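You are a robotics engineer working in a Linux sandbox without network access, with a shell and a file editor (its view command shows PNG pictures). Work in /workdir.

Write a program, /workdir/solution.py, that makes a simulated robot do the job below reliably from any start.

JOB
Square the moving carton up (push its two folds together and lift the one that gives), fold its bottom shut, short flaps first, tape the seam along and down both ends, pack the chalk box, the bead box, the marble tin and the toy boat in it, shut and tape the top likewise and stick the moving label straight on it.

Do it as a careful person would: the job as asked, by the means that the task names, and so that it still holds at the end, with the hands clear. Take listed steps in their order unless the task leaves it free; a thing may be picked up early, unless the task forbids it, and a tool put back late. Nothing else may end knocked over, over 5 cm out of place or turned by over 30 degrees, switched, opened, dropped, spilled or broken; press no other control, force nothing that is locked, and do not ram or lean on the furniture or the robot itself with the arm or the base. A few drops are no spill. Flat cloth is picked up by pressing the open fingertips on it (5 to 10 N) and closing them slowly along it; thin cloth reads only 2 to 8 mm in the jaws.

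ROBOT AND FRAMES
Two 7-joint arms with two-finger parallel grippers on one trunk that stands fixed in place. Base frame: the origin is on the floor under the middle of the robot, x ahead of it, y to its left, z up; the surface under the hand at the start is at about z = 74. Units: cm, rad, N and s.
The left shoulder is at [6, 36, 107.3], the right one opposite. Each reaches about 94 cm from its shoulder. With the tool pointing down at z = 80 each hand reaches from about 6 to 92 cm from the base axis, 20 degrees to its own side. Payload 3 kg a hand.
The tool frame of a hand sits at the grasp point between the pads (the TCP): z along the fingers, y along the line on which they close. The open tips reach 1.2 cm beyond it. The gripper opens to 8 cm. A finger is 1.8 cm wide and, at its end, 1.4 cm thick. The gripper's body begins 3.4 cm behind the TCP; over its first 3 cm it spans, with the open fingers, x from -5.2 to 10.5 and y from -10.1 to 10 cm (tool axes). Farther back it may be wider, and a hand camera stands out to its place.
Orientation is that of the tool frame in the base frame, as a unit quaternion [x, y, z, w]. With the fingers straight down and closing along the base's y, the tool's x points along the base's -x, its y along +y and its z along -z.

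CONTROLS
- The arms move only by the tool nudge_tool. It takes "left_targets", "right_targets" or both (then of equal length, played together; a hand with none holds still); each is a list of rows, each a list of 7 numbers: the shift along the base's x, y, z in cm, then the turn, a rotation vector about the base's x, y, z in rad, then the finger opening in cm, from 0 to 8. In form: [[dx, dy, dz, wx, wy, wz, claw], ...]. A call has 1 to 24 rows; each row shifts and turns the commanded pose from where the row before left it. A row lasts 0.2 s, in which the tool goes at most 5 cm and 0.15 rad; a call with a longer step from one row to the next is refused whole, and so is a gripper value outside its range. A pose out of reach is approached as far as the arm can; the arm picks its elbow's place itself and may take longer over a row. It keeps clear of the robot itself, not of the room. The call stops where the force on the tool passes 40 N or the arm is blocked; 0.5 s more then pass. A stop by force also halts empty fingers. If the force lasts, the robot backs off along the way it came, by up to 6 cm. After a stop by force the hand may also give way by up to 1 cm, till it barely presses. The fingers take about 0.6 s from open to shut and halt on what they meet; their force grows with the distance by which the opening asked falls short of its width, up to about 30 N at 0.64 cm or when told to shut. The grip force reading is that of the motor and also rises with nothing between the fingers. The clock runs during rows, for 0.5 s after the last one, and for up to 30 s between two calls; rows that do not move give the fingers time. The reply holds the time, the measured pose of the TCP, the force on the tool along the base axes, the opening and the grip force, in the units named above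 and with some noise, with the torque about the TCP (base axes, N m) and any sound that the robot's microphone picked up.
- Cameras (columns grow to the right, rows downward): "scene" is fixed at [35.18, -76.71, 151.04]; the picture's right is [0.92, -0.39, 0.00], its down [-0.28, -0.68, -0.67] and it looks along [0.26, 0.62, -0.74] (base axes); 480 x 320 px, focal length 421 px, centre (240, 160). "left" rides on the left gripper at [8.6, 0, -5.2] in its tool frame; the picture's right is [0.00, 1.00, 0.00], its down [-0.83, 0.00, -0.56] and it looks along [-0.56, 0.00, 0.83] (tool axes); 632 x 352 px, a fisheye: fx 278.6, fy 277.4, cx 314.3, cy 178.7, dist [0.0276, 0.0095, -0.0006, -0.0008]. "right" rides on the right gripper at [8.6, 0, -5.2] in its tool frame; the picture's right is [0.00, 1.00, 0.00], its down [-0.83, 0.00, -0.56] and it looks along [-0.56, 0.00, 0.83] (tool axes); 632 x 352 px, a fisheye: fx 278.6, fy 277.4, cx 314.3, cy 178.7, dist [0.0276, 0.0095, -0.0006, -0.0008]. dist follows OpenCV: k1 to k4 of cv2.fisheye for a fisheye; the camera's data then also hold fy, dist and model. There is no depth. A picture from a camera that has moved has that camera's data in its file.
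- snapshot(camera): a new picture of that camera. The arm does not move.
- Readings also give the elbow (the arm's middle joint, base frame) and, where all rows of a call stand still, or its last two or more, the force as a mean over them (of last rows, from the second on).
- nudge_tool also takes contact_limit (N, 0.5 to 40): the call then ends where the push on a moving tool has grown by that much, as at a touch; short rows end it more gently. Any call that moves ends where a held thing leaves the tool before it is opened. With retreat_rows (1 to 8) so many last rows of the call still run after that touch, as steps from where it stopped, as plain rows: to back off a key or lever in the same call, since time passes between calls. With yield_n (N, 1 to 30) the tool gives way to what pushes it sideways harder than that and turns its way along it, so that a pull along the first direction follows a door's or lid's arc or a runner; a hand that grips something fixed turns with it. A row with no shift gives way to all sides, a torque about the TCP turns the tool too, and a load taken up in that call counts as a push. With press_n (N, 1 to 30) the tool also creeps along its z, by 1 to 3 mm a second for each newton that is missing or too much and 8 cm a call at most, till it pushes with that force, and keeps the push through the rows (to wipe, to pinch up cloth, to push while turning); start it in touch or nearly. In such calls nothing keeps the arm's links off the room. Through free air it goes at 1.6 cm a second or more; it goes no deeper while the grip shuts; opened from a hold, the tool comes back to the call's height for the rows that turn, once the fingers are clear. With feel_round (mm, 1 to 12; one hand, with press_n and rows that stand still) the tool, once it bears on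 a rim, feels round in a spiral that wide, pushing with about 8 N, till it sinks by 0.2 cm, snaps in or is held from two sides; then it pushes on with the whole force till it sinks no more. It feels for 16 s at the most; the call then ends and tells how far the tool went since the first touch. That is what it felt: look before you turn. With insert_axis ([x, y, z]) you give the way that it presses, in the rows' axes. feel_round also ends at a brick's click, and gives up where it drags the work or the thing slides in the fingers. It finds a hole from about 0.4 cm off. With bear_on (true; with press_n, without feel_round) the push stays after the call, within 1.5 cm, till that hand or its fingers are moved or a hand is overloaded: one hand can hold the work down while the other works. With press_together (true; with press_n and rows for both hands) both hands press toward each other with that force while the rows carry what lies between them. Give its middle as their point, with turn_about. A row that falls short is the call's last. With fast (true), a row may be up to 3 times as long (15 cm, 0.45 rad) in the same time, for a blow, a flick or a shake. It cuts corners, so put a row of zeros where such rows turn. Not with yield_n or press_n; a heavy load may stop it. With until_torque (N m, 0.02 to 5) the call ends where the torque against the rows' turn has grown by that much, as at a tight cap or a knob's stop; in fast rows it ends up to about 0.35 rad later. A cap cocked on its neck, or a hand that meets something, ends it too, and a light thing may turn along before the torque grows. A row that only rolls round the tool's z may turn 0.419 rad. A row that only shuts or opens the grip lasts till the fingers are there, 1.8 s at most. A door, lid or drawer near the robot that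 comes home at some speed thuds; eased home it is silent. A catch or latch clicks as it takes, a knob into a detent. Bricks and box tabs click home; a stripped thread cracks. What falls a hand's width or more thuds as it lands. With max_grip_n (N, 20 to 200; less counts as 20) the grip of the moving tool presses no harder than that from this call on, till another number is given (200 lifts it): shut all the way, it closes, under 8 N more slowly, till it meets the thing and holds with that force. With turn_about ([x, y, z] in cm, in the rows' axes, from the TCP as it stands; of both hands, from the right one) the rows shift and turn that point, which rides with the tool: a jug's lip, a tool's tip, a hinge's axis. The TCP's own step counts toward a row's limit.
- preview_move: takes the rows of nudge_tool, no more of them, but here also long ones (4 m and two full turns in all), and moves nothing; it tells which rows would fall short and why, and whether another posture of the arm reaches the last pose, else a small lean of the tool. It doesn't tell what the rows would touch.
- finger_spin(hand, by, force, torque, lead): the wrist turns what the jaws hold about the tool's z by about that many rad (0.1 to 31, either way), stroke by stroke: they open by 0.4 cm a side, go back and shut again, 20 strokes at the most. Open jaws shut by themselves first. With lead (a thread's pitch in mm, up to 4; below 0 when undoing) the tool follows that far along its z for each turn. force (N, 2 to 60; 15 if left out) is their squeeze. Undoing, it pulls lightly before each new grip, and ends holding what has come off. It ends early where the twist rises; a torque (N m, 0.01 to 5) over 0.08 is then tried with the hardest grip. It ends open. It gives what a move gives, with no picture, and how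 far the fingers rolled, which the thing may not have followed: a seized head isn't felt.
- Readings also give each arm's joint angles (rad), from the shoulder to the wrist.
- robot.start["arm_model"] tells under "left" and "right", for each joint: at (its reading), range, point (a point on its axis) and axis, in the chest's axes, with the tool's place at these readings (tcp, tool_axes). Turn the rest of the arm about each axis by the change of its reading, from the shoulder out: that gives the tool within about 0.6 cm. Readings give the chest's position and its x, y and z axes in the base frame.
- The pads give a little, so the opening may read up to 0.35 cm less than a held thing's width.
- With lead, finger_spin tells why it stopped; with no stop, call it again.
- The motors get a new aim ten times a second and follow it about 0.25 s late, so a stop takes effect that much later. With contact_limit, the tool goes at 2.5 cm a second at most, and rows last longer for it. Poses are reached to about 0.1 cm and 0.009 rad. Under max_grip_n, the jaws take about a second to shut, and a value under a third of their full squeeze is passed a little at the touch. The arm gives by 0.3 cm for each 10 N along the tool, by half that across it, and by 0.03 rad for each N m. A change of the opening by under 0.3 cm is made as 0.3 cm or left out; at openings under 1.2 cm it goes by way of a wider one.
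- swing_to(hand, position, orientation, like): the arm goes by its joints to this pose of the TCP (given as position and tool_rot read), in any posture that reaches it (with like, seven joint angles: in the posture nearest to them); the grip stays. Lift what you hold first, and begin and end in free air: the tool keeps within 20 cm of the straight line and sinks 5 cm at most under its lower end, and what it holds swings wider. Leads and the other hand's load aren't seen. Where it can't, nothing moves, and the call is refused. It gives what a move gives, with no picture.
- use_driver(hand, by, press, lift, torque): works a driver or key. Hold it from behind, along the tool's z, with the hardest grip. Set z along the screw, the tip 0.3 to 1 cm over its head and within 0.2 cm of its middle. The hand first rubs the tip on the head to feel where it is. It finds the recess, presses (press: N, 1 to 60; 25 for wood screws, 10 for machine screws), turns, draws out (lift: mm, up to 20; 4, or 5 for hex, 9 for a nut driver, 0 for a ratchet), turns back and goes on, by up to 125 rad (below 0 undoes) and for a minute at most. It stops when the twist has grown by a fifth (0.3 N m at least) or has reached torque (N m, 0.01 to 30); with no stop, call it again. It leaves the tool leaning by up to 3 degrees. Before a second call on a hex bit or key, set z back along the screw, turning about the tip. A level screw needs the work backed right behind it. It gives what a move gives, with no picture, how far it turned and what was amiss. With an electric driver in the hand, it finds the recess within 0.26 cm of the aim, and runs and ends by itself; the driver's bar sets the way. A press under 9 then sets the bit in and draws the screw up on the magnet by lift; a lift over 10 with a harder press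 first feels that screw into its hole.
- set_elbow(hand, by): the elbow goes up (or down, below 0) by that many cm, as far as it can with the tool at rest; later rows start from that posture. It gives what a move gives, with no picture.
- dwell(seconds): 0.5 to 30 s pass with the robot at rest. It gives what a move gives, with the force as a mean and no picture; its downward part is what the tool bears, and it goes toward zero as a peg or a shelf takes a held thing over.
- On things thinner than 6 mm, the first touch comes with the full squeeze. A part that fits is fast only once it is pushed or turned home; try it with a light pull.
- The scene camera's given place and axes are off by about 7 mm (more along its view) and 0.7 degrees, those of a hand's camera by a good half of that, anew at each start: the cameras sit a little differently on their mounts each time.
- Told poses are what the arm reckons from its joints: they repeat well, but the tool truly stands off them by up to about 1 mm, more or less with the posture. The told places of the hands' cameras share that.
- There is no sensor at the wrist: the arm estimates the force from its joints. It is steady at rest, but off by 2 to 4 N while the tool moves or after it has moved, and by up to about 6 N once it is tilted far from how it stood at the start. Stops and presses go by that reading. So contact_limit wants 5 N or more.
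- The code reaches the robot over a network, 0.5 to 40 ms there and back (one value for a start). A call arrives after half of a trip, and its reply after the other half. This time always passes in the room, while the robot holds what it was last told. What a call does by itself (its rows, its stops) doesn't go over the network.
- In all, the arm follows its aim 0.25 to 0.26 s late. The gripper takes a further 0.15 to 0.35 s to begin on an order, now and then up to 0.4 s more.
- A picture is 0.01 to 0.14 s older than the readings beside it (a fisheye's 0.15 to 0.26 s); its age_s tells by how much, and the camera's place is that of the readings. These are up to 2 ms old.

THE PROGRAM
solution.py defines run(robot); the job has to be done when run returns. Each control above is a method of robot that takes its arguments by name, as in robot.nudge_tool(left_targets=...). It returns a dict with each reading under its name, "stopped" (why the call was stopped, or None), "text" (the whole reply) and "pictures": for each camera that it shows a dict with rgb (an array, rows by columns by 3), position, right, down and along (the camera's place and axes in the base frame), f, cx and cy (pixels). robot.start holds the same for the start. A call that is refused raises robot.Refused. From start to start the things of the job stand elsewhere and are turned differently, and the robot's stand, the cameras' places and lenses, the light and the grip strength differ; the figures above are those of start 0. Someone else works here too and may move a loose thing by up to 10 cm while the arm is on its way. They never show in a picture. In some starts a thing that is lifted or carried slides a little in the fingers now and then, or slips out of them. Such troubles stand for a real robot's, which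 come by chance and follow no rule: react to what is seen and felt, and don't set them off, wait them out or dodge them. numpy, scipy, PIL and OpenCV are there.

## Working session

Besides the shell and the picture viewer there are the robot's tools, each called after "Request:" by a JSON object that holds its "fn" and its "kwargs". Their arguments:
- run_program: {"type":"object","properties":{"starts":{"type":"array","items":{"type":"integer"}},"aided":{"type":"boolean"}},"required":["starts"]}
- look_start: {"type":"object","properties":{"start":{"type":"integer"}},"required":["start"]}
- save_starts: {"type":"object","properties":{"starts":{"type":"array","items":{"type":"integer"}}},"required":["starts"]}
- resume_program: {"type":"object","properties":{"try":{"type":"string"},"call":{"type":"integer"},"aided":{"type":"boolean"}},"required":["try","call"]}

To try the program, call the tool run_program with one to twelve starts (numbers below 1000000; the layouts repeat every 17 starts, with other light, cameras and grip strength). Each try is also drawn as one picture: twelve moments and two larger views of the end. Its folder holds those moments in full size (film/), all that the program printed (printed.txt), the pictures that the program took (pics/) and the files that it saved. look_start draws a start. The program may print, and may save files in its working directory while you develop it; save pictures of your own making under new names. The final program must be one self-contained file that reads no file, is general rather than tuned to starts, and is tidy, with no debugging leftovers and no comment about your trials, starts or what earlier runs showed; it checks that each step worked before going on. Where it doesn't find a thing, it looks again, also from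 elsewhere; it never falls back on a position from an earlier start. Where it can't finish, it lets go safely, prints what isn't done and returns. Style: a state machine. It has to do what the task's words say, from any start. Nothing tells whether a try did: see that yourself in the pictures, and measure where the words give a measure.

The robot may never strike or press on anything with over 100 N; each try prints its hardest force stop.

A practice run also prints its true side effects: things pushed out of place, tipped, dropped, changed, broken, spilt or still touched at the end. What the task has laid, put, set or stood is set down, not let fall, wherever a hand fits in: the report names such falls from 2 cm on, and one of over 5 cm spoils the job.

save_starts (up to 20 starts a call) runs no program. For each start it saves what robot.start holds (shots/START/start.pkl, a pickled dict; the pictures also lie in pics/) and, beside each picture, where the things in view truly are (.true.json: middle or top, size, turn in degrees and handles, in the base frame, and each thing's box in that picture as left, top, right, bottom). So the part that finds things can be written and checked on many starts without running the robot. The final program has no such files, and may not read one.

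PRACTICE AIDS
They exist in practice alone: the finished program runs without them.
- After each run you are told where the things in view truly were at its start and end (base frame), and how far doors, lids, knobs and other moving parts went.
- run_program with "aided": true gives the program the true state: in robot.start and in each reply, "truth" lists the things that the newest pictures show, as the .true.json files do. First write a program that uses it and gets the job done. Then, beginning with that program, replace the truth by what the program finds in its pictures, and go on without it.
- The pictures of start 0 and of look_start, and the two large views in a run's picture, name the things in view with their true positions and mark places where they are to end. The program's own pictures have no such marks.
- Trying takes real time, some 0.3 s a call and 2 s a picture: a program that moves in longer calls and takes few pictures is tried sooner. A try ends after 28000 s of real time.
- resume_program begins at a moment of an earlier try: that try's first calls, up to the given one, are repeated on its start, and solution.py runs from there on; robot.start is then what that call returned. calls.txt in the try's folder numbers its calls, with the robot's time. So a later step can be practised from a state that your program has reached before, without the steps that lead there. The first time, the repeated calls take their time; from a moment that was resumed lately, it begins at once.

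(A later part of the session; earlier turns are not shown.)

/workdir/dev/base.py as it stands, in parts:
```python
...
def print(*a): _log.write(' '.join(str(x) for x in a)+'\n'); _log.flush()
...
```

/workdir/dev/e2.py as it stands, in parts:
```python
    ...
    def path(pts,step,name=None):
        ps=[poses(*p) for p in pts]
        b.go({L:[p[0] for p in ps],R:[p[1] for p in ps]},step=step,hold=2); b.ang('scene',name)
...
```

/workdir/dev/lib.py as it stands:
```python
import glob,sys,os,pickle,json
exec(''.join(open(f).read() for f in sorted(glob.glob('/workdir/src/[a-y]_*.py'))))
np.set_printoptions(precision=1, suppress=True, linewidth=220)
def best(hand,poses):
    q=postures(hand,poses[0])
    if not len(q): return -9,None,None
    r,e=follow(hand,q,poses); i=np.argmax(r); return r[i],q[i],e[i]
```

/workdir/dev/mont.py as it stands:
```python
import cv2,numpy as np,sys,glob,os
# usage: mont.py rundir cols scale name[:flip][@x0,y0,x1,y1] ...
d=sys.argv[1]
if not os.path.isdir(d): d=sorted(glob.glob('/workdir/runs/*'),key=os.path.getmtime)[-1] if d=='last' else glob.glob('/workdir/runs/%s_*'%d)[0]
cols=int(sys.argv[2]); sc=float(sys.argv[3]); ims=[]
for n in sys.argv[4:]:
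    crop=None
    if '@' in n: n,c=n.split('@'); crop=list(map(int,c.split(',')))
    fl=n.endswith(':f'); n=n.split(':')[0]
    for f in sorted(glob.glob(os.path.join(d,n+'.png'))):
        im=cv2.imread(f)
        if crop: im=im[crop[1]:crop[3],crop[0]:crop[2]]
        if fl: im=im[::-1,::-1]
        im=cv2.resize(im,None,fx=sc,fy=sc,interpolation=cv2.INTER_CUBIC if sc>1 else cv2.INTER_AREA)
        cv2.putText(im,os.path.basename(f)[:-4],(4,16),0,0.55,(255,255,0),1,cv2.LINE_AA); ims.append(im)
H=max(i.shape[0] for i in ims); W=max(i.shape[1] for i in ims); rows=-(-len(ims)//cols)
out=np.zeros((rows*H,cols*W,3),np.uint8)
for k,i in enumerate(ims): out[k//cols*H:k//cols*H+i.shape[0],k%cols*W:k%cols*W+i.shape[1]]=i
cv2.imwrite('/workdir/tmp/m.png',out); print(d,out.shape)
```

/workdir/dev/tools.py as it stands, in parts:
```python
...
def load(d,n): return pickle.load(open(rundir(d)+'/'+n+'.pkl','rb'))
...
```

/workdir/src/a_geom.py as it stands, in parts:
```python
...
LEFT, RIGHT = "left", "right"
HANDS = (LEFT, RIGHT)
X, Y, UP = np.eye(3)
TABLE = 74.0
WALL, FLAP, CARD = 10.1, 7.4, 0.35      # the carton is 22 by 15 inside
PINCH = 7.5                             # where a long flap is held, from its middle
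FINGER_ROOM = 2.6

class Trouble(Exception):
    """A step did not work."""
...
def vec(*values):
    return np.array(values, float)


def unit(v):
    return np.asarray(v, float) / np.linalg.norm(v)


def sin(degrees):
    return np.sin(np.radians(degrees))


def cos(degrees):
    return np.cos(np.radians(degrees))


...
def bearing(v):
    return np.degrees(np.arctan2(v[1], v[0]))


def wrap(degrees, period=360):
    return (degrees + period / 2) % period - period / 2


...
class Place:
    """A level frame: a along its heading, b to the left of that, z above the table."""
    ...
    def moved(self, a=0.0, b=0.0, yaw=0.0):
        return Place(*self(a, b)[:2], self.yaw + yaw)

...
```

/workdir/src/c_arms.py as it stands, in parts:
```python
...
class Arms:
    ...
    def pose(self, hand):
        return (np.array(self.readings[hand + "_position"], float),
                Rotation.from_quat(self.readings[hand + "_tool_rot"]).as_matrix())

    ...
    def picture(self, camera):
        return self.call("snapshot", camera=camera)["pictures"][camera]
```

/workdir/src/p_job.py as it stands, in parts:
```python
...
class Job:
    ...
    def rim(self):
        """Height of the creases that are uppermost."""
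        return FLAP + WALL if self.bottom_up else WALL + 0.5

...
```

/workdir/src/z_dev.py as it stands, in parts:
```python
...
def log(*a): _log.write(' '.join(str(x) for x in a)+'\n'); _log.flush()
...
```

```bash
cd /workdir; tail -n 4 runs/043_start0/log.txt | cut -c1-200; cat runs/043_start3/log.txt | cut -c1-230 | head -40; python3 dev/mont.py runs/043_start3 2 1 '0*'
```

```text
    B,Yl=TRUTH['small brown play board'],TRUTH['small yellow play board']; front=B['centre'][0]-17.5; out=[]
         ~~~~~^^^^^^^^^^^^^^^^^^^^^^^^^^
KeyError: 'small brown play board'

== survey 0 0s
#1 3s sw L[51.2 33.9 101.1] F[0.8 -1.2 -2.4] o8.0 q[-0.7 0.0 0.9 2.2 -0.3 1.3 0.4] 
#2 6s sw L[46.0 22.1 116.0] F[2.6 -1.0 -1.1] o8.0 q[-1.7 0.6 2.2 2.1 -0.3 1.6 0.7] 
#3 8s sw R[59.8 -16.7 110.4] F[-1.6 2.9 -0.3] o8.0 q[-0.7 0.3 1.1 1.8 -0.0 1.4 0.4] 
#4 10s sw R[46.0 -22.0 116.0] F[-0.2 0.0 0.4] o8.0 q[-1.7 0.6 2.2 2.1 -0.3 1.6 0.7] 
   A fbf=0 lbf=0 ([65.5, 13.1, 74.2], -96.0, 0)
   lane [-13.5  27. ] front 45.8
== place_flat 6 10s
#7 15s sw R[64.7 5.6 89.2] F[-1.8 -0.1 0.0] o8.0 q[0.3 0.8 0.4 1.5 -0.3 1.0 0.9] 
#8 18s L[50.8 39.5 99.9] F[0.9 -2.2 -1.4] o5.0 q[-1.7 1.0 1.8 2.4 -1.1 1.4 -0.8] 
#9 19s R[64.7 5.7 77.3] F[-1.7 0.0 1.7] o8.0 q[0.4 1.0 0.3 1.4 -0.4 0.8 0.9] 
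#10 20s R[64.8 5.7 76.5] F[-4.6 -2.0 13.3] o8.0 q[0.4 1.0 0.3 1.4 -0.4 0.8 0.9] 
#11 24s R[50.9 8.0 76.5] F[1.2 4.9 11.3] o8.0 q[0.4 0.8 0.4 1.9 -0.5 0.6 1.1] 
#12 27s L[50.9 31.5 99.9] F[1.9 0.0 0.3] o5.0 q[-1.5 0.9 1.8 2.4 -1.0 1.4 -0.7] R[49.5 -12.3 100.1] F[-1.6 1.3 1.6] o5.0 q[0.2 -0.1 0.3 2.3 0.0 0.9 2.1] 
   A bbf=0 btf=0 bw=178 fbf=0 lbf=0 ltf=0 lw=2 ([52.6, 14.6, 74.2], -93.0, 0)
   flat err [0.5 1.4 0. ] -3.0
   lane [-13.5  27.2] front 45.8
== open_up 14 27s
#15 29s L[52.0 26.8 77.3] F[1.6 -1.9 -0.9] o5.0 q[-1.1 1.1 1.2 2.3 -1.4 1.0 -0.5] R[49.8 -12.7 78.0] F[-1.2 1.5 0.7] o5.0 q[0.3 0.4 0.1 2.4 0.1 0.3 2.0] 
#16 30s L[52.0 26.8 76.3] F[-2.4 10.8 28.2] o5.0 q[-1.1 1.1 1.1 2.3 -1.5 1.0 -0.5] R[49.8 -12.3 76.0] F[-0.9 0.8 0.4] o5.0 q[0.4 0.5 0.1 2.4 0.2 0.2 1.9] 
#17 32s L[52.1 26.2 76.3] F[2.1 -4.4 2.1] o5.0 q[-1.1 1.1 1.1 2.3 -1.5 1.0 -0.5] R[49.9 -11.6 75.9] F[-0.9 1.3 -0.3] o5.0 q[0.6 0.5 -0.0 2.4 0.3 0.2 1.8] stopped in row 7 (left hand): the force on the tool passed its limit at 41 N
Traceback (most recent call last):
  File "solution.py", line 625, in run
    try: state=job.step(state) if hasattr(job,'step') else getattr(job,state)()
                                                           ~~~~~~~~~~~~~~~~~~^^
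  File "solution.py", line 448, in open_up
    play([(2, 1.1), (5, 1.1)], step=0.13)
    ~~~~^^^^^^^^^^^^^^^^^^^^^^^^^^^^^^^^^
  File "solution.py", line 443, in play
    arms.move(dict(zip(HANDS, zip(*(poses(*stage) for stage in stages)))), **options)
    ~~~~~~~~~^^^^^^^^^^^^^^^^^^^^^^^^^^^^^^^^^^^^^^^^^^^^^^^^^^^^^^^^^^^^^^^^^^^^^^^^
  File "solution.py", line 288, in move
    raise Trouble("a move ended early (%s)" % (reply["stopped"] or "out of reach"))
<run_path>.Trouble: a move ended early (stopped in row 7 (left hand): the force on the tool passed its limit at 41 N (the readings are from after the stop); the commanded pose is now the measured one)

runs/043_start3 (704, 1264, 3)
```

View /workdir/tmp/m.png

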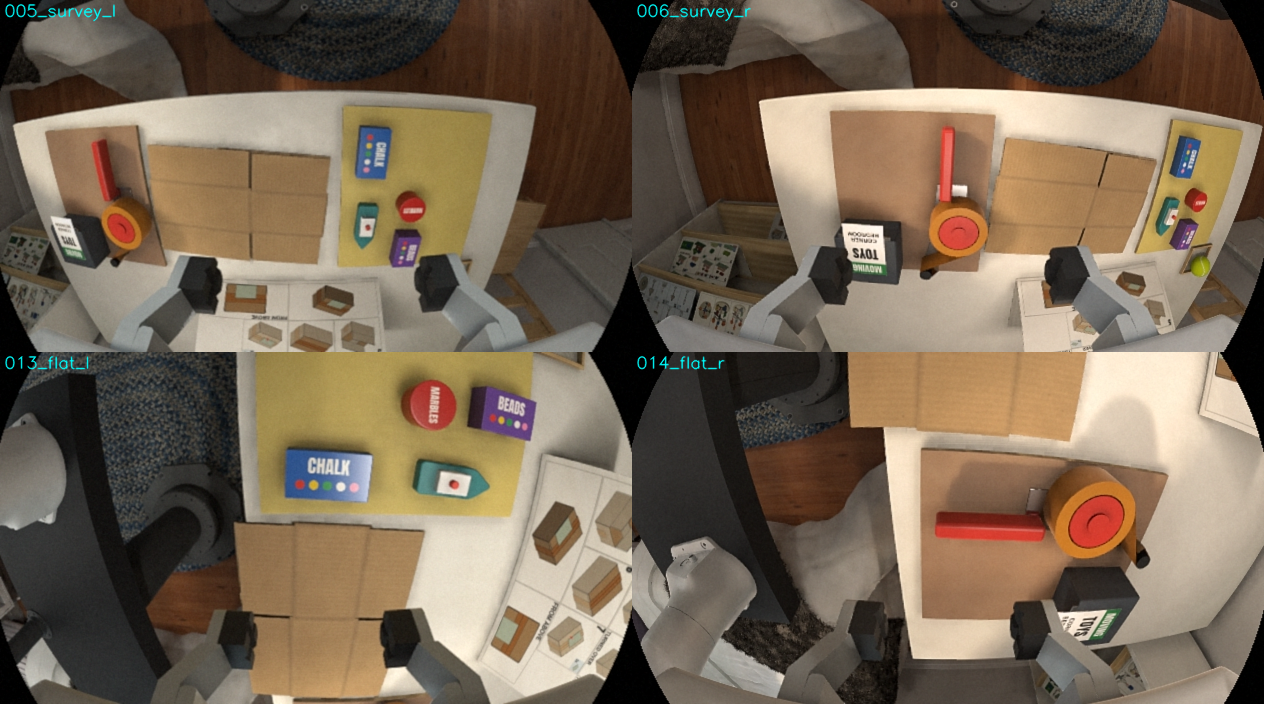

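```bash
cd /workdir; cat > src/d_view.py <<'E'


# ---------------------------------------------------------------- pictures

class View:
    """A hand camera's picture, with a correction (shift and turn in its own axes) of the camera's mount."""

    def __init__(self, hand, picture, mounts):
        self.hand, self.mounts = hand, mounts
        self.rgb = np.asarray(picture["rgb"], np.uint8)
        self.position = np.array(picture["position"], float)
        self.axes = Rotation.from_matrix(np.column_stack([picture[k] for k in ("right", "down", "along")])).as_matrix()
        self.focal, self.centre = vec(picture["f"], picture["fy"]), vec(picture["cx"], picture["cy"])
        self.lens = np.r_[np.array(picture["dist"], float)[::-1], 1]

    def eye(self, mount=None):
        mount = self.mounts[self.hand] if mount is None else mount
        return self.position + self.axes @ mount[:3], self.axes @ Rotation.from_rotvec(mount[3:]).as_matrix()

    def project(self, points, mount=None):
        position, axes = self.eye(mount)
        d = (points - position) @ axes
        off = np.hypot(d[..., 0], d[..., 1]) + 1e-9
        angle = np.minimum(np.arctan2(off, d[..., 2]), 1.6)
        return self.centre + self.focal * d[..., :2] * (angle * np.polyval(self.lens, angle ** 2) / off)[..., None]

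    def rays(self, pixels):
        d = (pixels - self.centre) / self.focal
        angle = bent = np.linalg.norm(d, axis=-1, keepdims=True) + 1e-9
        for _ in range(5):
            angle = bent / np.polyval(self.lens, angle ** 2)
        return np.concatenate([d * np.sin(angle) / bent, np.cos(angle)], -1) @ self.eye()[1].T

    def on_level(self, pixels, height):
        position, rays = self.eye()[0], self.rays(pixels)
        return position + rays * (TABLE + height - position[2]) / np.minimum(rays[..., 2:], -1e-3)

    @staticmethod
    def sample(image, pixels):
        grid = pixels.reshape(len(pixels), -1, 2).astype(np.float32)
        return cv2.remap(image, grid, None, cv2.INTER_LINEAR).reshape(pixels.shape[:-1] + image.shape[2:])
E
cat >> dev/lib.py <<'E'
def rd(f): return pickle.load(open(f,'rb'))
def zero(): return {h:np.zeros(6) for h in HANDS}
def view(f,mounts=None):
    d=rd(f); n=os.path.basename(f)[:-4]; h=LEFT if (n[-1]=='l' or n[0]=='l') else RIGHT
    v=View(h,d['pic'],mounts or zero()); v.truth={t['name']:t for t in d['truth'] or []}; v.state=d['state']; v.file=f
    return v
def layout(s):
    """all that is known of a layout at its start"""
    T={}
    fs=[f for k in range(s%17,400,17) for f in glob.glob('/workdir/shots/%d/pics/*.true.json'%k)]
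    for f in fs:
        for t in json.load(open(f))['things']: T[t['name']]=t
    for k in range(s%17,400,17):
        for f in glob.glob('/workdir/runs/*_start%d/[lr][12].pkl'%k)+glob.glob('/workdir/runs/*_start%d/00?_survey*.pkl'%k):
            try:
                for t in rd(f)['truth'] or []: T.setdefault(t['name'],t)
            except Exception: pass
    return T
def show(ims,cols=2,scale=1):
    ims=[cv2.resize(i,None,fx=scale,fy=scale,interpolation=cv2.INTER_AREA if scale<1 else cv2.INTER_CUBIC) for i in ims]
    H=max(i.shape[0] for i in ims); W=max(i.shape[1] for i in ims); out=np.zeros((-(-len(ims)//cols)*H,cols*W,3),np.uint8)
    for k,i in enumerate(ims): out[k//cols*H:k//cols*H+i.shape[0],k%cols*W:k%cols*W+i.shape[1]]=i if i.ndim==3 else i[...,None]
    cv2.imwrite('/workdir/tmp/m.png',out[...,::-1])
def start_of(f): return int(f.split('_start')[1].split('/')[0])
E
cat > tmp/t.py <<'E'
exec(open('/workdir/dev/lib.py').read())
np.set_printoptions(precision=2)
print({k:v for k,v in rd('/workdir/runs/042_start17/l1.pkl')['pic'].items() if k!='rgb'})
for f in sorted(glob.glob('/workdir/runs/042*/[lr]1.pkl')+glob.glob('/workdir/runs/043*/00?_survey*.pkl')):
    v=view(f); T=layout(start_of(f)); im=cv2.GaussianBlur(v.rgb,(0,0),1.2).astype(np.float32)+1
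    def col(name,pts,z):
        if name not in T: return np.full(3,np.nan)
        t=T[name]; P=Place(*t['centre'][:2],t['yaw']); c=np.median(View.sample(im,v.project(np.array([P(a,b,z) for a,b in pts]))),0); return np.log(c)
    ch=lambda c:np.array([c[0]-c[1],c[1]-c[2],c[1]])
    w=ch(col('moving carton',[(a,b) for a in range(-8,24,4) for b in (-14,14)],0))
    c=ch(col('moving carton',[(a,b) for a in range(-8,24,4) for b in (-9,0,9)],.7))
    g=[(a,b) for a in (-12,-6,0,6,12) for b in (-12,0,12)]
    print(start_of(f),v.hand[0],'W',w,'C',c-w,'Y',ch(col('small yellow play board',g,1.1))-w,'B',ch(col('small brown play board',g,1.1))-w)
E
python3 tmp/t.py
```

```text
{'position': array([ 34.62,  24.97, 118.91]), 'right': array([0., 1., 0.]), 'down': array([ 0.93, -0.  ,  0.38]), 'along': array([ 0.38, -0.  , -0.93]), 'f': 278.6, 'cx': 314.3, 'cy': 178.7, 'fy': 277.4, 'dist': array([ 0.03,  0.01, -0.  , -0.  ]), 'model': 'fisheye', 'age_s': 0.242}
17 l W [0.09 0.12 5.24] C [ 0.18  0.29 -0.42] Y [ 0.07  0.48 -0.22] B [ 0.51  0.16 -1.05]
17 r W [0.08 0.1  5.28] C [ 0.2   0.28 -0.44] Y [ 0.09  0.49 -0.26] B [ 0.27  0.31 -0.69]
18 l W [0.04 0.1  5.27] C [ 0.19  0.32 -0.45] Y [ 0.1   0.46 -0.3 ] B [nan nan nan]
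18 r W [0.01 0.09 5.32] C [ 0.17  0.27 -0.46] Y [ 0.08  0.45 -0.29] B [nan nan nan]
19 l W [0.02 0.1  5.28] C [ 0.18  0.29 -0.4 ] Y [ 0.11  0.51 -0.26] B [ 0.4   0.03 -0.93]
19 r W [0.05 0.12 5.39] C [ 0.17  0.28 -0.44] Y [ 0.11  0.47 -0.29] B [ 0.21  0.14 -0.7 ]
20 l W [0.03 0.08 5.21] C [ 0.2   0.3  -0.46] Y [ 0.1   0.5  -0.28] B [ 0.37  0.17 -0.77]
20 r W [0.01 0.08 5.14] C [ 0.22  0.29 -0.45] Y [ 0.11  0.49 -0.29] B [ 0.26  0.12 -0.61]
21 l W [0.06 0.12 5.31] C [ 0.19  0.32 -0.29] Y [ 0.13  0.47 -0.42] B [ 0.25  0.25 -0.78]
21 r W [0.12 0.17 5.22] C [ 0.19  0.33 -0.35] Y [ 0.1   0.44 -0.53] B [ 0.18  0.31 -0.76]
23 l W [0.   0.08 5.13] C [ 0.2   0.3  -0.42] Y [ 0.08  0.49 -0.26] B [nan nan nan]
23 r W [0.04 0.11 5.23] C [ 0.23  0.29 -0.46] Y [ 0.13  0.51 -0.27] B [nan nan nan]
24 l W [0.04 0.08 5.22] C [ 0.19  0.29 -0.43] Y [ 0.09  0.46 -0.29] B [ 0.43  0.23 -0.98]
24 r W [0.06 0.11 5.26] C [ 0.19  0.29 -0.45] Y [ 0.07  0.47 -0.36] B [ 0.2   0.12 -0.7 ]
25 l W [0.04 0.07 5.3 ] C [ 0.19  0.3  -0.43] Y [ 0.13  0.47 -0.32] B [nan nan nan]
25 r W [0.06 0.13 5.31] C [ 0.13  0.22 -0.34] Y [ 0.04  0.41 -0.15] B [nan nan nan]
0 l W [0.02 0.11 5.5 ] C [ 0.19  0.32 -0.42] Y [ 0.1   0.48 -0.24] B [ 0.4   0.31 -1.01]
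0 r W [0.04 0.12 5.39] C [ 0.19  0.31 -0.41] Y [ 0.1   0.51 -0.24] B [ 0.24  0.22 -0.72]
3 l W [0.05 0.09 5.21] C [ 0.18  0.31 -0.43] Y [ 0.09  0.47 -0.29] B [ 0.3   0.19 -0.64]
3 r W [0.08 0.11 5.28] C [ 0.19  0.29 -0.41] Y [ 0.1   0.48 -0.31] B [ 0.23  0.21 -0.5 ]
8 l W [0.02 0.09 5.09] C [ 0.2   0.28 -0.33] Y [ 0.11  0.41 -0.21] B [nan nan nan]
8 r W [0.   0.04 5.13] C [ 0.21  0.29 -0.49] Y [ 0.01  0.49 -0.31] B [nan nan nan]
9 l W [0.03 0.09 5.08] C [ 0.19  0.28 -0.44] Y [ 0.1   0.47 -0.26] B [nan nan nan]
9 r W [-0.05  0.05  5.17] C [ 0.2   0.29 -0.44] Y [ 0.12  0.45 -0.28] B [nan nan nan]
```

```bash
cd /workdir; cat > tmp/t.py <<'E'
exec(open('/workdir/dev/lib.py').read())
import matplotlib; matplotlib.use('Agg')
E
python3 tmp/t.py 2>&1 | tail -1
cat > tmp/t.py <<'E'
exec(open('/workdir/dev/lib.py').read())
np.set_printoptions(precision=2)
def tint(v):
    l=np.log(cv2.GaussianBlur(v.rgb,(0,0),.8).astype(np.float32)+4); return np.dstack([l[...,0]-l[...,1],l[...,1]-l[...,2],l[...,1]])
def white(v):
    t=tint(v); g=np.stack(np.meshgrid(np.arange(35,100.),np.arange(-55,55.),[TABLE]),-1)[:,:,0]; s=View.sample(t,v.project(g)).reshape(-1,3)
    s=s[(np.hypot(s[:,0]-.04,s[:,1]-.09)<.18)&(s[:,2]<5.52)&(s[:,2]>3)]; s=s[s[:,2]>np.median(s[:,2])]; return np.median(s,0)
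S={}
for d in sorted(glob.glob('/workdir/runs/042*')):
  print(start_of(d+'/'),*[white(view(d+'/'+n+'.pkl')) for n in ('l1','l2','r1','r2','r3')])
  for n in ('l1','l2','r1','r2'):
    f=d+'/'+n+'.pkl'; v=view(f); T=layout(start_of(f)); t=tint(v)-white(v)
    def col(tag,name,pts,z):
        if name not in v.truth: return
        q=T[name]; P=Place(*q['centre'][:2],q['yaw']); c=np.median(View.sample(t,v.project(np.array([P(a,b,z) for a,b in pts]))),0)
        S.setdefault(tag,[]).append((bearing(c),np.hypot(*c[:2]),c[2]))
    col('carton','moving carton',[(a,b) for a in range(-8,24,4) for b in (-9,0,9)],.7)
    g=[(a,b) for a in (-12,-6,0,6,12) for b in (-12,0,12)]
    col('yellow','small yellow play board',g,1.1); col('brown','red tape gun',[(-10,-8),(-5,-8),(0,-8),(-12,3)],1.1)
    col('chalk','chalk box',[(a,b) for a in (-3.8,3.8) for b in (-2,0,2)],3.7); col('bead','bead box',[(a,b) for a in (-3.3,3.3) for b in (-1.8,0,1.8)],4.5)
    col('tin','marble tin',[(2*cos(a),2*sin(a)) for a in range(0,360,45)],4.6); col('boat','toy boat',[(3,0),(-4.2,0),(-4.2,1),(-4.2,-1)],3.5)
    col('handle','red tape gun',[(a,-1.67) for a in (-12,-10,-8)],5.5); col('roll','red tape gun',[(2.5+4.7*cos(a),.8+4.7*sin(a)) for a in range(0,360,45)],6.5); col('hub','red tape gun',[(2.5+2.5*cos(a),.8+2.5*sin(a)) for a in range(0,360,45)],6.7)
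    col('floor','moving carton',[(a,-32) for a in range(-60,60,5)],0)
for k,v in S.items(): v=np.array(v); print(k,len(v),'hue',np.percentile(v[:,0],[0,15,50,85,100]).round(),'sat',np.percentile(v[:,1],[0,15,50,85,100]),'lum',np.percentile(v[:,2],[0,50,100]))
E
python3 tmp/t.py
```

```text
ModuleNotFoundError: No module named 'matplotlib'
17 [0.08 0.11 5.22] [0.08 0.11 5.23] [0.08 0.09 5.26] [0.08 0.09 5.25] [0.08 0.09 5.24]
18 [0.04 0.12 5.25] [0.04 0.12 5.26] [-0.01  0.07  5.31] [-0.    0.07  5.41] [-0.01  0.07  5.33]
19 [0.02 0.1  5.3 ] [0.01 0.1  5.38] [0.04 0.11 5.43] [0.05 0.12 5.41] [0.05 0.12 5.37]
20 [0.03 0.1  5.22] [0.02 0.1  5.26] [0.02 0.08 5.18] [0.02 0.08 5.14] [0.01 0.08 5.27]
21 [0.05 0.12 5.28] [0.05 0.12 5.3 ] [0.11 0.16 5.19] [0.11 0.17 5.31] [0.11 0.17 5.26]
23 [0.01 0.09 5.18] [0.01 0.09 5.14] [0.07 0.11 5.24] [0.07 0.11 5.28] [0.07 0.11 5.18]
24 [0.03 0.08 5.23] [0.03 0.08 5.32] [0.05 0.1  5.28] [0.05 0.1  5.22] [0.05 0.1  5.27]
25 [0.05 0.08 5.34] [0.05 0.08 5.24] [0.   0.07 5.42] [0.   0.07 5.37] [0.   0.07 5.4 ]
yellow 20 hue [ 0.  0. 78. 79. 80.] sat [0.   0.   0.48 0.5  0.52] lum [-0.48 -0.23  0.  ]
brown 28 hue [ 0.  0. 11. 36. 38.] sat [0.   0.   0.22 0.58 0.89] lum [-1.12 -0.61  0.  ]
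chalk 32 hue [-136. -134. -128.    0.    0.] sat [0.   0.   0.63 0.79 0.83] lum [-0.95 -0.69  0.  ]
bead 32 hue [-67. -65. -62.   0.   0.] sat [0.   0.   0.57 0.69 0.81] lum [-1.33 -0.87  0.  ]
tin 32 hue [-3.  0.  5. 11. 23.] sat [0.   0.   0.92 1.15 1.28] lum [-1.59 -1.16  0.  ]
boat 32 hue [-180. -177. -174.  133.  180.] sat [0.   0.   0.5  0.71 0.84] lum [-0.92 -0.54  0.  ]
handle 28 hue [-2.  0.  1.  3.  6.] sat [0.   0.   0.85 0.93 0.94] lum [-1.17 -1.01  0.  ]
roll 28 hue [ 0.  0. 50. 58. 62.] sat [0.   0.   0.54 0.8  0.9 ] lum [-1.11 -0.66  0.  ]
hub 28 hue [-4.  0.  2.  5. 11.] sat [0.   0.   0.81 1.04 1.09] lum [-1.33 -1.02  0.  ]
carton 22 hue [55. 55. 57. 58. 58.] sat [0.33 0.33 0.34 0.36 0.38] lum [-0.48 -0.43 -0.24]
floor 22 hue [-125.    0.    0.   31.   41.] sat [0.   0.   0.   0.1  0.55] lum [-1.33 -0.84  0.  ]
```

```bash
cd /workdir; cat > src/d_view.py <<'E'


# ---------------------------------------------------------------- pictures

# Hue, its spread, and the least and most saturation, of the log colour ratios against the white table.
COLOURS = {"card": (57, 13, 0.17, 0.62), "yellow": (79, 11, 0.25, 0.9), "brown": (36, 13, 0.15, 0.45),
           "blue": (-133, 22, 0.25, 3), "purple": (-64, 25, 0.25, 3), "red": (3, 20, 0.45, 3),
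           "teal": (-178, 22, 0.25, 3), "roll": (57, 14, 0.55, 3)}


class Camera:
    """What is learnt about a hand's camera: its white, and a shift and turn of its mount in its own axes."""

    def __init__(self):
        self.white, self.mount = None, np.zeros(6)


class View:
    """A picture from a hand's camera."""

    def __init__(self, camera, picture, pose, opening):
        self.camera, self.position = camera, np.array(picture["position"], float)
        self.axes = Rotation.from_matrix(np.column_stack([picture[k] for k in ("right", "down", "along")])).as_matrix()
        self.focal, self.centre = vec(picture["f"], picture["fy"]), vec(picture["cx"], picture["cy"])
        self.lens = np.r_[np.array(picture["dist"], float)[::-1], 1]
        self.rgb = cv2.GaussianBlur(np.asarray(picture["rgb"], np.float32), (0, 0), 0.8)
        self.free = self.unblocked(pose, opening)
        light = np.log(self.rgb + 4)
        self.tint = np.dstack([light[..., 0] - light[..., 1], light[..., 1] - light[..., 2], light[..., 1]])
        if camera.white is None:
            table = self.sample(self.tint, self.project(grid(vec(65, 0, TABLE), 30, 50, 1))).reshape(-1, 3)
            table = table[(np.hypot(*(table[:, :2] - vec(0.04, 0.09)).T) < 0.2) & (np.abs(table[:, 2] - 4.5) < 1.03)]
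            if len(table) < 50:
                raise Trouble("the table is not in view")
            camera.white = np.median(table[table[:, 2] >= np.median(table[:, 2])], 0).astype(np.float32)
        self.tint -= camera.white

    def unblocked(self, pose, opening):
        """Where the picture shows neither the hand itself nor the lens's rim."""
        free = np.zeros(self.rgb.shape[:2], np.uint8)
        cv2.circle(free, tuple(map(int, self.centre)), int(self.focal[0] * 1.1), 1, -1)
        free[-22:] = free[:3] = 0
        for side in (-1, 1):
            finger = [(x, side * (opening / 2 + y), z) for x in (-1.1, 1.1) for y, z in
                      ((-0.2, 1.35), (1.6, 1.35), (-0.2, -1.2), (3.3, -2), (0.3, -3.4), (4.5, -3.4))]
            corners = self.project(pose[0] + np.array(finger) @ pose[1].T).astype(np.int32)
            cv2.fillConvexPoly(free, cv2.convexHull(corners), 0)
        return cv2.erode(free, np.ones((9, 9), np.uint8)).astype(np.float32)

    def eye(self, mount=None):
        mount = self.camera.mount if mount is None else mount
        return self.position + self.axes @ mount[:3], self.axes @ Rotation.from_rotvec(mount[3:]).as_matrix()

    def project(self, points, mount=None):
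        position, axes = self.eye(mount)
        d = (points - position) @ axes
        off = np.hypot(d[..., 0], d[..., 1]) + 1e-9
        angle = np.minimum(np.arctan2(off, d[..., 2]), 1.6)
        return self.centre + self.focal * d[..., :2] * (angle * np.polyval(self.lens, angle ** 2) / off)[..., None]

    def rays(self, pixels):
        d = (pixels - self.centre) / self.focal
        angle = bent = np.linalg.norm(d, axis=-1, keepdims=True) + 1e-9
        for _ in range(5):
            angle = bent / np.polyval(self.lens, angle ** 2)
        return np.concatenate([d * np.sin(angle) / bent, np.cos(angle)], -1) @ self.eye()[1].T

    @staticmethod
    def sample(image, pixels):
        where = pixels.reshape(len(pixels), -1, 2).astype(np.float32)
        return cv2.remap(image, where, None, cv2.INTER_LINEAR).reshape(pixels.shape[:-1] + image.shape[2:])

    def like(self, colour):
        """How much each pixel has a colour, from 0 to 1."""
        hue, spread, least, most = COLOURS[colour]
        strength = np.hypot(self.tint[..., 0], self.tint[..., 1])
        off = wrap(np.degrees(np.arctan2(self.tint[..., 1], self.tint[..., 0])) - hue) / spread
        return (np.clip((strength - least) / 0.12 + 0.5, 0, 1) * np.clip((most - strength) / 0.12 + 0.5, 0, 1)
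                / (1 + off ** 4)).astype(np.float32)


def grid(middle, half_x, half_y, cell):
    x, y = np.meshgrid(np.arange(-half_x, half_x + 0.01, cell), np.arange(-half_y, half_y + 0.01, cell))
    return middle + np.stack([x, y, 0 * x], -1)


def find_patch(views, colour, size, middle, reach, cell):
    """The place, and how well it is filled, of the level rectangle of a size that best covers a colour."""
    points = grid(middle, reach, reach, cell)
    pixels = [view.project(points) for view in views]
    seen = [view.sample(view.free, at) for view, at in zip(views, pixels)]
    score = sum(s * (2 * view.sample(view.like(colour), at) - 0.7) for view, at, s in zip(views, pixels, seen))
    score = score / np.maximum(sum(seen), 1)
    best, centre = (-1, None), ((len(points) - 1) / 2,) * 2
    for yaw in range(-90, 90, 3):
        spin = cv2.getRotationMatrix2D(centre, yaw, 1)
        filled = cv2.blur(cv2.warpAffine(score, spin, score.shape), [int(s / cell) | 1 for s in size])
        _, most, _, at = cv2.minMaxLoc(filled)
        if most > best[0]:
            best = most, Place(*middle[:2], yaw).moved(*(np.array(at) - centre) * cell)
    return best[1], best[0] / 1.3


# ---------------------------------------------------------------- fitting shapes to outlines
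# A shape is an array of slabs, each a corner and three edges.

def slab(place, a, b, z):
    return np.array([place(a[0], b[0], z[0]), (a[1] - a[0]) * place.a, (b[1] - b[0]) * place.b, (z[1] - z[0]) * UP])


def covered(view, slabs, pixels):
    """Whether the rays through some pixels meet any of the slabs."""
    inverse = np.linalg.inv(slabs[:, 1:])
    start = np.einsum("si,sij->sj", view.eye()[0] - slabs[:, 0], inverse)[:, None]
    along = np.einsum("ni,sij->snj", view.rays(pixels), inverse) + 1e-12
    first, second = -start / along, (1 - start) / along
    return (np.minimum(first, second).max(2) < np.maximum(first, second).min(2)).any(0)


def on_slabs(slabs, index, shares):
    return slabs[index, 0] + np.einsum("ni,nij->nj", shares, slabs[index, 1:])


def outline(view, slabs, spacing):
    """Points of a shape's outline in a view: their slab, their place on it, their pixel and the outward direction."""
    eyes = np.einsum("si,sij->sj", view.eye()[0] - slabs[:, 0], np.linalg.inv(slabs[:, 1:]))
    found = []
    for i, eye in enumerate(eyes):
        facing = eye < 0, eye > 1
        for k, m, n in ((0, 1, 2), (1, 2, 0), (2, 0, 1)):
            count = int(np.linalg.norm(slabs[i, k + 1]) / spacing)
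            for s, t in ((0, 0), (0, 1), (1, 0), (1, 1)):
                if count and facing[s][m] != facing[t][n]:
                    rows = np.zeros((count, 7))
                    rows[:, [0, 1 + m, 1 + n, 4 + k]] = i, s, t, 1
                    rows[:, 1 + k] = (np.arange(count) + 0.5) / count
                    found.append(rows)
    found = np.concatenate(found)
    index, shares, edge = found[:, 0].astype(int), found[:, 1:4], found[:, 4:]
    pixels = view.project(on_slabs(slabs, index, shares))
    along = view.project(on_slabs(slabs, index, shares + 0.01 * edge)) - pixels
    inward = view.project(on_slabs(slabs, index, shares + 0.05 * (0.5 - shares) * (1 - edge))) - pixels
    normals = along[:, ::-1] * vec(1, -1) / (np.linalg.norm(along, axis=1, keepdims=True) + 1e-9)
    normals *= -np.sign((normals * inward).sum(1, keepdims=True))
    keep = (view.sample(view.free, pixels) > 0.9) & ~covered(view, slabs, pixels + 2.5 * normals)
    return index[keep], shares[keep], pixels[keep], normals[keep]


def edges(view, like, pixels, normals, reach):
    """How far outward from each pixel a colour ends, and how clearly."""
    offsets = np.arange(-reach - 4, reach + 4.1, 0.5)
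    lines = pixels[:, None] + normals[:, None] * offsets[:, None]
    colour, rgb = view.sample(like, lines), view.sample(view.rgb, lines)
    step = (colour[:, :-16] + colour[:, 3:-13] - colour[:, 13:-3] - colour[:, 16:]) / 2
    step *= view.sample(view.free, lines)[:, 8:-8]
    sharp = np.linalg.norm(rgb[:, 6:-10] - rgb[:, 10:-6], axis=2)
    best = np.argmax(step * np.sqrt(sharp) * (1 - 0.4 * np.abs(offsets[8:-8]) / reach), 1)
    return offsets[8:-8][best], np.clip(step[np.arange(len(best)), best], 0, 1)


class Fit:
    """Values of a shape that make its outline meet the ends of a colour in some views."""

    def __init__(self, shape, colour, views, values, spread, spacing=0.8):
        self.shape, self.views, self.spacing = shape, views, spacing
        self.likes = [view.like(colour) for view in views]
        self.prior, self.spread = np.array(values, float), np.array(spread, float)
        self.values, self.pairs, self.agreement = self.prior, [], 0.0

    def match(self, reach):
        slabs, self.pairs, agree = self.shape(*self.values), [], [np.zeros(12)]
        for view, like in zip(self.views, self.likes):
            index, shares, pixels, normals = outline(view, slabs, self.spacing)
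            if len(index):
                offset, weight = edges(view, like, pixels, normals, reach)
                self.pairs.append((view, index, shares, pixels + offset[:, None] * normals, normals, weight))
                agree.append((np.abs(offset) < 2.1) & (weight > 0.25))
        self.agreement = np.concatenate(agree).mean()

    def misses(self, values, mounts, scale):
        slabs, out = self.shape(*values), [(values - self.prior) / self.spread * 3]
        for view, index, shares, pixels, normals, weight in self.pairs:
            miss = ((view.project(on_slabs(slabs, index, shares), mounts.get(view.camera)) - pixels) * normals).sum(1)
            out.append(weight * np.sign(miss) * scale * np.sqrt(np.log1p((miss / scale) ** 2)))
        return np.concatenate(out)


def settle(fits, reaches=(14, 8, 4, 4), cameras=()):
    """Refines some fits together, and with them the mounts of some cameras."""
    play = vec(0.4, 0.4, 0.4, 0.007, 0.007, 0.007)
    cuts = np.cumsum([len(fit.values) for fit in fits] + [6] * len(cameras))[:-1]
    for reach in reaches:
        def misses(values):
            parts = np.split(values, cuts)
            mounts = {camera: part * play for camera, part in zip(cameras, parts[len(fits):])}
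            return np.concatenate([fit.misses(part, mounts, reach / 4) for fit, part in zip(fits, parts)]
                                  + [3 * part for part in parts[len(fits):]])

        for fit in fits:
            fit.match(reach)
        start = np.concatenate([fit.values for fit in fits] + [camera.mount / play for camera in cameras])
        parts = np.split(least_squares(misses, start, max_nfev=6, x_scale="jac").x, cuts)
        for fit, part in zip(fits, parts):
            fit.values = part
        for camera, part in zip(cameras, parts[len(fits):]):
            camera.mount = part * play
    for fit in fits:
        fit.match(4)
    return fits[0]


# ---------------------------------------------------------------- the shapes of the things

def carton(origin, u, v, shear, first=(0, 0, 0, 0), second=(0, 0, 0, 0)):
    """Walls and flaps round the carton's middle; u is along a long wall. The flaps' angles are inward from straight."""
    w = np.cross(u, v)
    long, short = 22 * u, 15 * (cos(shear) * u + sin(shear) * v)
    corner, slabs = origin - (long + short) / 2, []
    for i, side in enumerate((long, short, -long, -short)):
        out = unit(np.cross(side, w))
        slabs.append([corner - WALL / 2 * w, side, CARD * out, WALL * w])
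        for end, angle in ((w, first[i]), (-w, second[i])):
            slabs.append([corner + WALL / 2 * end + 0.25 * unit(side), side - 0.5 * unit(side),
                          CARD * (out * cos(angle) + end * sin(angle)), FLAP * (end * cos(angle) - out * sin(angle))])
        corner = corner + side
    return np.array(slabs)


def lying_carton(x, y, yaw, shear=2):
    """Placed by its left fold."""
    fold = Place(x, y, yaw)
    return carton(fold(11 + 7.5 * cos(shear), 0, CARD + 7.5 * sin(shear)), fold.a, UP, shear)


def flat_carton(x, y, yaw):
    return lying_carton(*Place(x, y, yaw)(-18.5)[:2], yaw)


def board(x, y, yaw):
    return slab(Place(x, y, yaw), (-17.5, 17.5), (-15, 15), (0, BOARD))[None]
E
sed -i 's/^FINGER_ROOM = 2.6/BOARD = 1.1\nFINGER_ROOM = 2.6/' src/a_geom.py
python3 - <<'E'
s=open('/workdir/dev/lib.py').read()
a=s.index('def zero'); b=s.index('def layout')
s=s[:a]+'''def cams(): return {h:Camera() for h in HANDS}
def view(f,C):
    d=rd(f); n=os.path.basename(f)[:-4]; h=LEFT if (n[-1]=='l' or n[0]=='l') else RIGHT; st=d['state']
    v=View(C[h],d['pic'],(np.array(st[h+'_position']),Rotation.from_quat(st[h+'_tool_rot']).as_matrix()),st[h+'_opening']); v.truth={t['name']:t for t in d['truth'] or []}; v.state=st; v.file=f; v.hand=h; v.raw=d['pic']['rgb']
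    return v
def draw(v,fits,k=1):
    im=(v.raw*(.55+.45*v.free[...,None])).astype(np.uint8); im=cv2.resize(im,None,fx=k,fy=k,interpolation=cv2.INTER_CUBIC)
    for f in fits:
        for vv,index,shares,pix,nor,w in f.pairs:
            if vv is v:
                m=v.project(on_slabs(f.shape(*f.values),index,shares)); ok=(np.linalg.norm(m-pix,axis=1)<2.1)&(w>.25)
                for p,o in zip(m,ok): cv2.circle(im,tuple(int((x+.5)*k*16-8) for x in p),12,(0,255,0) if o else (255,0,0),-1,cv2.LINE_AA,4)
    return im
'''+s[b:]
open('/workdir/dev/lib.py','w').write(s)
E
cat > tmp/t.py <<'E'
exec(open('/workdir/dev/lib.py').read())
import time
np.set_printoptions(precision=2); ims=[]
for d in sorted(glob.glob('/workdir/runs/042*')+glob.glob('/workdir/runs/043*')):
    C=cams(); fs=sorted(glob.glob(d+'/[lr]1.pkl')+glob.glob(d+'/00?_survey*.pkl')); V=[view(f,C) for f in fs]; T=layout(start_of(d+'/')); t0=time.time()
    found=[find_patch(V,c,s,vec(62,y,75),45,.5) for c,s,y in (('card',(37,25),0),('yellow',(35,30),33),('brown',(35,30),-40))]
    t1=time.time(); F=found[0][0].facing(-90)
    fits=[Fit(flat_carton,'card',V,(F.x,F.y,F.yaw),(9,9,30))]+[Fit(board,c,V,(p.x,p.y,p.yaw),(9,9,30),1.2) for c,(p,_) in zip(('yellow','brown'),found[1:])]
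    settle(fits,(10,6,4,4),list(C.values())); t2=time.time()
    def err(fit,name,off=0,rot=0):
        if name not in T: return ''
        t=T[name]; P=Place(*t['centre'][:2],t['yaw']).moved(off); return np.r_[fit.values[:2]-P()[:2],wrap(fit.values[2]-P.yaw-rot,180)]
    print(start_of(d+'/'),np.array([f[1] for f in found]),np.array([f.agreement for f in fits]),err(fits[0],'moving carton',7.5),err(fits[1],'small yellow play board',0,90),err(fits[2],'small brown play board',0,90),'%.1f %.1f'%(t1-t0,t2-t1))
    if os.path.exists(d+'/l2.pkl'):
        m0=[c.mount.copy() for c in C.values()]; V+=[view(d+'/%s2.pkl'%h,C) for h in 'lr']
        fits=[Fit(f.shape,c,V,f.values,f.spread,f.spacing) for f,c in zip(fits,('card','yellow','brown'))]; settle(fits,(6,4,4),list(C.values()))
        print('      4 views',err(fits[0],'moving carton',7.5),*[(c.mount-m)*[1,1,1,57,57,57] for c,m in zip(C.values(),m0)])
    if start_of(d+'/') in (21,8,20): ims+=[draw(v,fits) for v in V[:2]]
show(ims)
E
python3 tmp/t.py
```

```text
17 [0.86 0.55 0.29] [0.91 0.89 0.78] [-0.57  0.03 -0.19] [-0.36 -0.12  0.23] [-0.23  0.15 -0.28] 0.2 0.7
      4 views [-0.33  0.05 -0.45] [ 0.02  0.28  0.16  0.01 -0.05  0.15] [-0.01  0.1   0.28 -0.02  0.09  0.17]
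18 [0.81 0.56 0.14] [0.92 0.8  0.76] [-0.28 -0.06  0.42] [-0.1   0.08  1.13]  0.2 0.6
      4 views [-0.02 -0.06 -0.01] [-0.03  0.21  0.2  -0.13 -0.    0.13] [-0.05  0.04  0.17 -0.18  0.08  0.09]
19 [0.92 0.55 0.11] [0.97 0.88 0.73] [-0.6   0.29  0.31] [-0.6   0.14  0.28] [-0.32  0.39  0.52] 0.2 0.7
      4 views [-0.11  0.04 -0.02] [-0.27  0.4   0.23 -0.17 -0.06  0.26] [-0.2   0.26  0.35 -0.05  0.03  0.26]
20 [0.8  0.51 0.29] [0.94 0.87 0.71] [-0.33 -0.    1.02] [-0.44 -0.08 -0.  ] [ 0.18 -0.05  0.4 ] 0.2 0.6
      4 views [0.   0.14 0.5 ] [ 0.18  0.26  0.29 -0.17 -0.04  0.1 ] [0.08 0.15 0.35 0.09 0.16 0.36]
21 [0.88 0.57 0.21] [0.98 0.94 0.77] [-0.61 -0.19  0.68] [-0.52 -0.29  0.38] [-0.27 -0.02  0.2 ] 0.2 0.6
      4 views [-0.08 -0.12  0.38] [ 0.04  0.49  0.29  0.01 -0.02  0.06] [ 0.05  0.27  0.42 -0.11  0.13  0.13]
23 [0.81 0.53 0.23] [0.95 0.87 0.81] [-0.76 -0.49  0.18] [-0.52 -0.46  0.07]  0.2 0.6
      4 views [0.03 0.04 0.16] [ 0.21  0.43  0.34 -0.21  0.2  -0.13] [ 0.41  0.46  0.45 -0.18  0.19  0.03]
24 [0.93 0.56 0.15] [0.95 0.8  0.72] [-0.42 -0.   -0.15] [-0.27 -0.15  0.19] [-0.49  0.07 -0.67] 0.2 0.6
      4 views [ 0.21 -0.03 -0.22] [-0.05  0.36  0.21 -0.22  0.02 -0.05] [ 0.02  0.39  0.19 -0.25 -0.03 -0.07]
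25 [0.81 0.52 0.16] [0.96 0.8  0.79] [-0.56  0.06  0.66] [-0.49  0.04  0.32]  0.2 0.6
      4 views [-0.33  0.2   0.28] [-0.08  0.14  0.13 -0.1   0.11  0.02] [-0.07  0.09  0.44 -0.18  0.28  0.16]
0 [0.97 0.59 0.31] [0.88 0.89 0.77] [-1.58 -0.2  -0.86] [-0.93 -0.18 -0.21] [-1.54 -0.11 -0.71] 0.2 0.7
3 [0.91 0.52 0.28] [0.94 0.89 0.71] [-0.32 -0.09  0.49] [-0.21 -0.24 -0.18] [-0.13  0.1  -0.41] 0.2 0.6
8 [0.9  0.53 0.22] [0.97 0.81 0.83] [-0.71  0.2   0.47] [-0.62  0.01  0.06]  0.2 0.6
9 [0.87 0.53 0.1 ] [0.96 0.89 0.75] [-0.06 -0.05 -0.15] [ 0.02 -0.28 -0.36]  0.2 0.6
```

View /workdir/tmp/m.png

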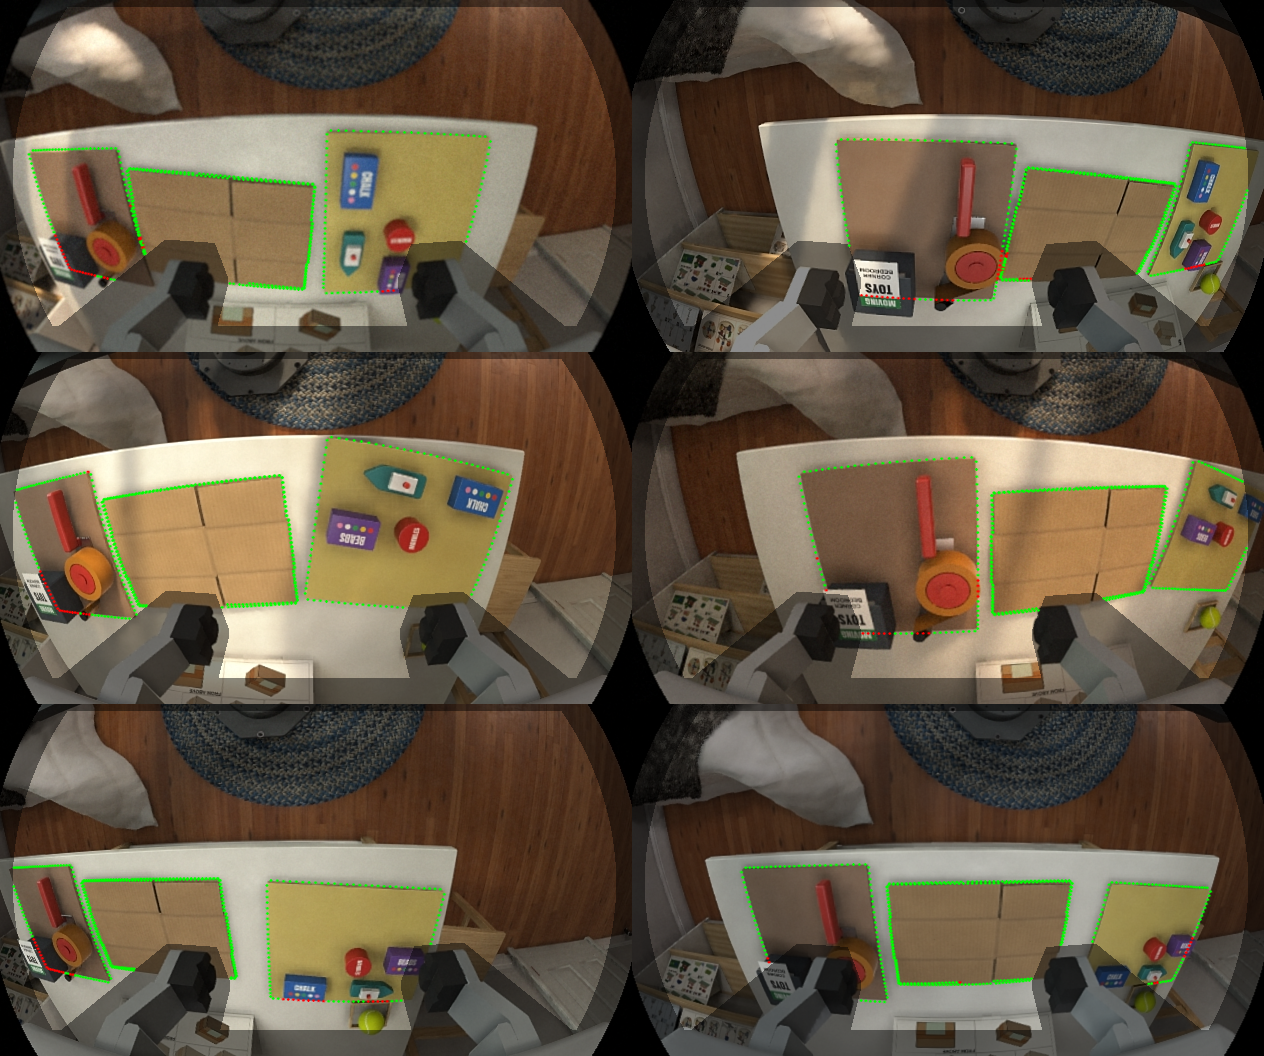

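```bash
cd /workdir; cat > tmp/t.py <<'E'
exec(open('/workdir/dev/lib.py').read())
np.set_printoptions(precision=2)
def sc(fn):
    def g(x,y,yaw,da,db):
        S=fn(x,y,yaw); P=Place(x,y,yaw); M=np.eye(3)+da*np.outer(P.a,P.a)+db*np.outer(P.b,P.b); S=S.copy(); S[:,0]-=P(); S=S@M; S[:,0]+=P(); return S
    return g
R=[];M=[]
for d in sorted(glob.glob('/workdir/runs/042*')):
    C=cams(); V=[view(d+'/%s.pkl'%n,C) for n in ('l1','r1','l2','r2')]; T=layout(start_of(d+'/'))
    found=[find_patch(V,c,s,vec(62,y,75),45,.5) for c,s,y in (('card',(37,25),0),('yellow',(35,30),33),('brown',(35,30),-40))]
    F=found[0][0].facing(-90)
    fits=[Fit(sc(flat_carton),'card',V,(F.x,F.y,F.yaw,0,0),(9,9,30,.05,.05))]+[Fit(sc(board),c,V,(p.x,p.y,p.yaw,0,0),(9,9,30,.05,.05),1.2) for c,(p,_) in zip(('yellow','brown'),found[1:])]
    settle(fits,(10,6,4,4,4),list(C.values()))
    def err(fit,name,off=0,rot=0):
        if name not in T: return ''
        t=T[name]; P=Place(*t['centre'][:2],t['yaw']).moved(off); return np.r_[fit.values[:2]-P()[:2],wrap(fit.values[2]-P.yaw-rot,180)]
    r=np.r_[fits[0].values[3:]*[37,25],fits[1].values[3:]*[35,30],fits[2].values[3:]*[35,30]]; R.append(r); M+=[c.mount*[1,1,1,57,57,57] for c in C.values()]
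    print(start_of(d+'/'),r,err(fits[0],'moving carton',7.5),err(fits[1],'small yellow play board',0,90),M[-2],M[-1])
print(np.mean(R,0),np.mean(M,0),np.std(M,0))
E
python3 tmp/t.py
```

```text
17 [ 0.08  0.47 -0.07 -0.12 -0.26 -0.29] [-0.22 -0.01 -0.54] [-0.04 -0.05 -0.  ] [-0.2   0.09  0.   -0.01  0.11  0.27] [ 0.16 -0.01  0.31  0.11  0.27  0.35]
18 [ 0.11  0.61 -0.02  0.12 -0.31 -0.27] [ 0.19 -0.07 -0.26] [0.32 0.06 0.5 ] [-0.08  0.08  0.47  0.06  0.57  0.39] [ 0.07 -0.06 -0.11  0.04  0.04  0.09]
19 [-0.    0.37 -0.24 -0.23 -0.42 -0.44] [-0.1   0.05  0.11] [-0.07 -0.19  0.32] [-0.3   0.35  0.36 -0.19  0.13  0.1 ] [-0.15  0.1   0.09 -0.07 -0.05  0.12]
20 [ 0.25  0.55  0.28  0.08 -0.03  0.02] [0.2  0.12 0.52] [ 0.18  0.27 -0.2 ] [ 0.07  0.04 -0.15 -0.05  0.13  0.11] [ 0.08 -0.06  0.41  0.12  0.07  0.45]
21 [ 0.09  0.4  -0.09 -0.13 -0.43 -0.35] [ 0.01 -0.11  0.38] [-0.01 -0.2   0.46] [-0.32  0.27  0.34  0.02 -0.14 -0.08] [ 0.36  0.15  0.14 -0.26  0.06  0.13]
23 [ 0.03  0.43 -0.01 -0.1  -0.26 -0.38] [0.15 0.12 0.41] [0.09 0.07 0.06] [ 0.11  0.26 -0.02 -0.21  0.33 -0.03] [ 0.53  0.17  1.03  0.04 -0.29 -0.26]
24 [ 0.14  0.45  0.06 -0.1  -0.19 -0.12] [ 0.22 -0.05 -0.17] [ 0.22 -0.08  0.18] [ 0.02  0.32  0.18 -0.33  0.32  0.  ] [-0.09  0.15  0.04 -0.23 -0.06 -0.11]
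25 [ 0.25  0.66 -0.28 -0.11 -0.2  -0.36] [-0.01  0.14  0.05] [-0.   -0.   -0.56] [ 0.05  0.05  0.06 -0.24  0.27  0.18] [-0.   -0.05  0.58  0.38 -0.21  0.09]
[ 0.12  0.49 -0.05 -0.07 -0.26 -0.27] [ 0.02  0.12  0.23 -0.05  0.1   0.11] [0.21 0.13 0.29 0.18 0.21 0.18]
```

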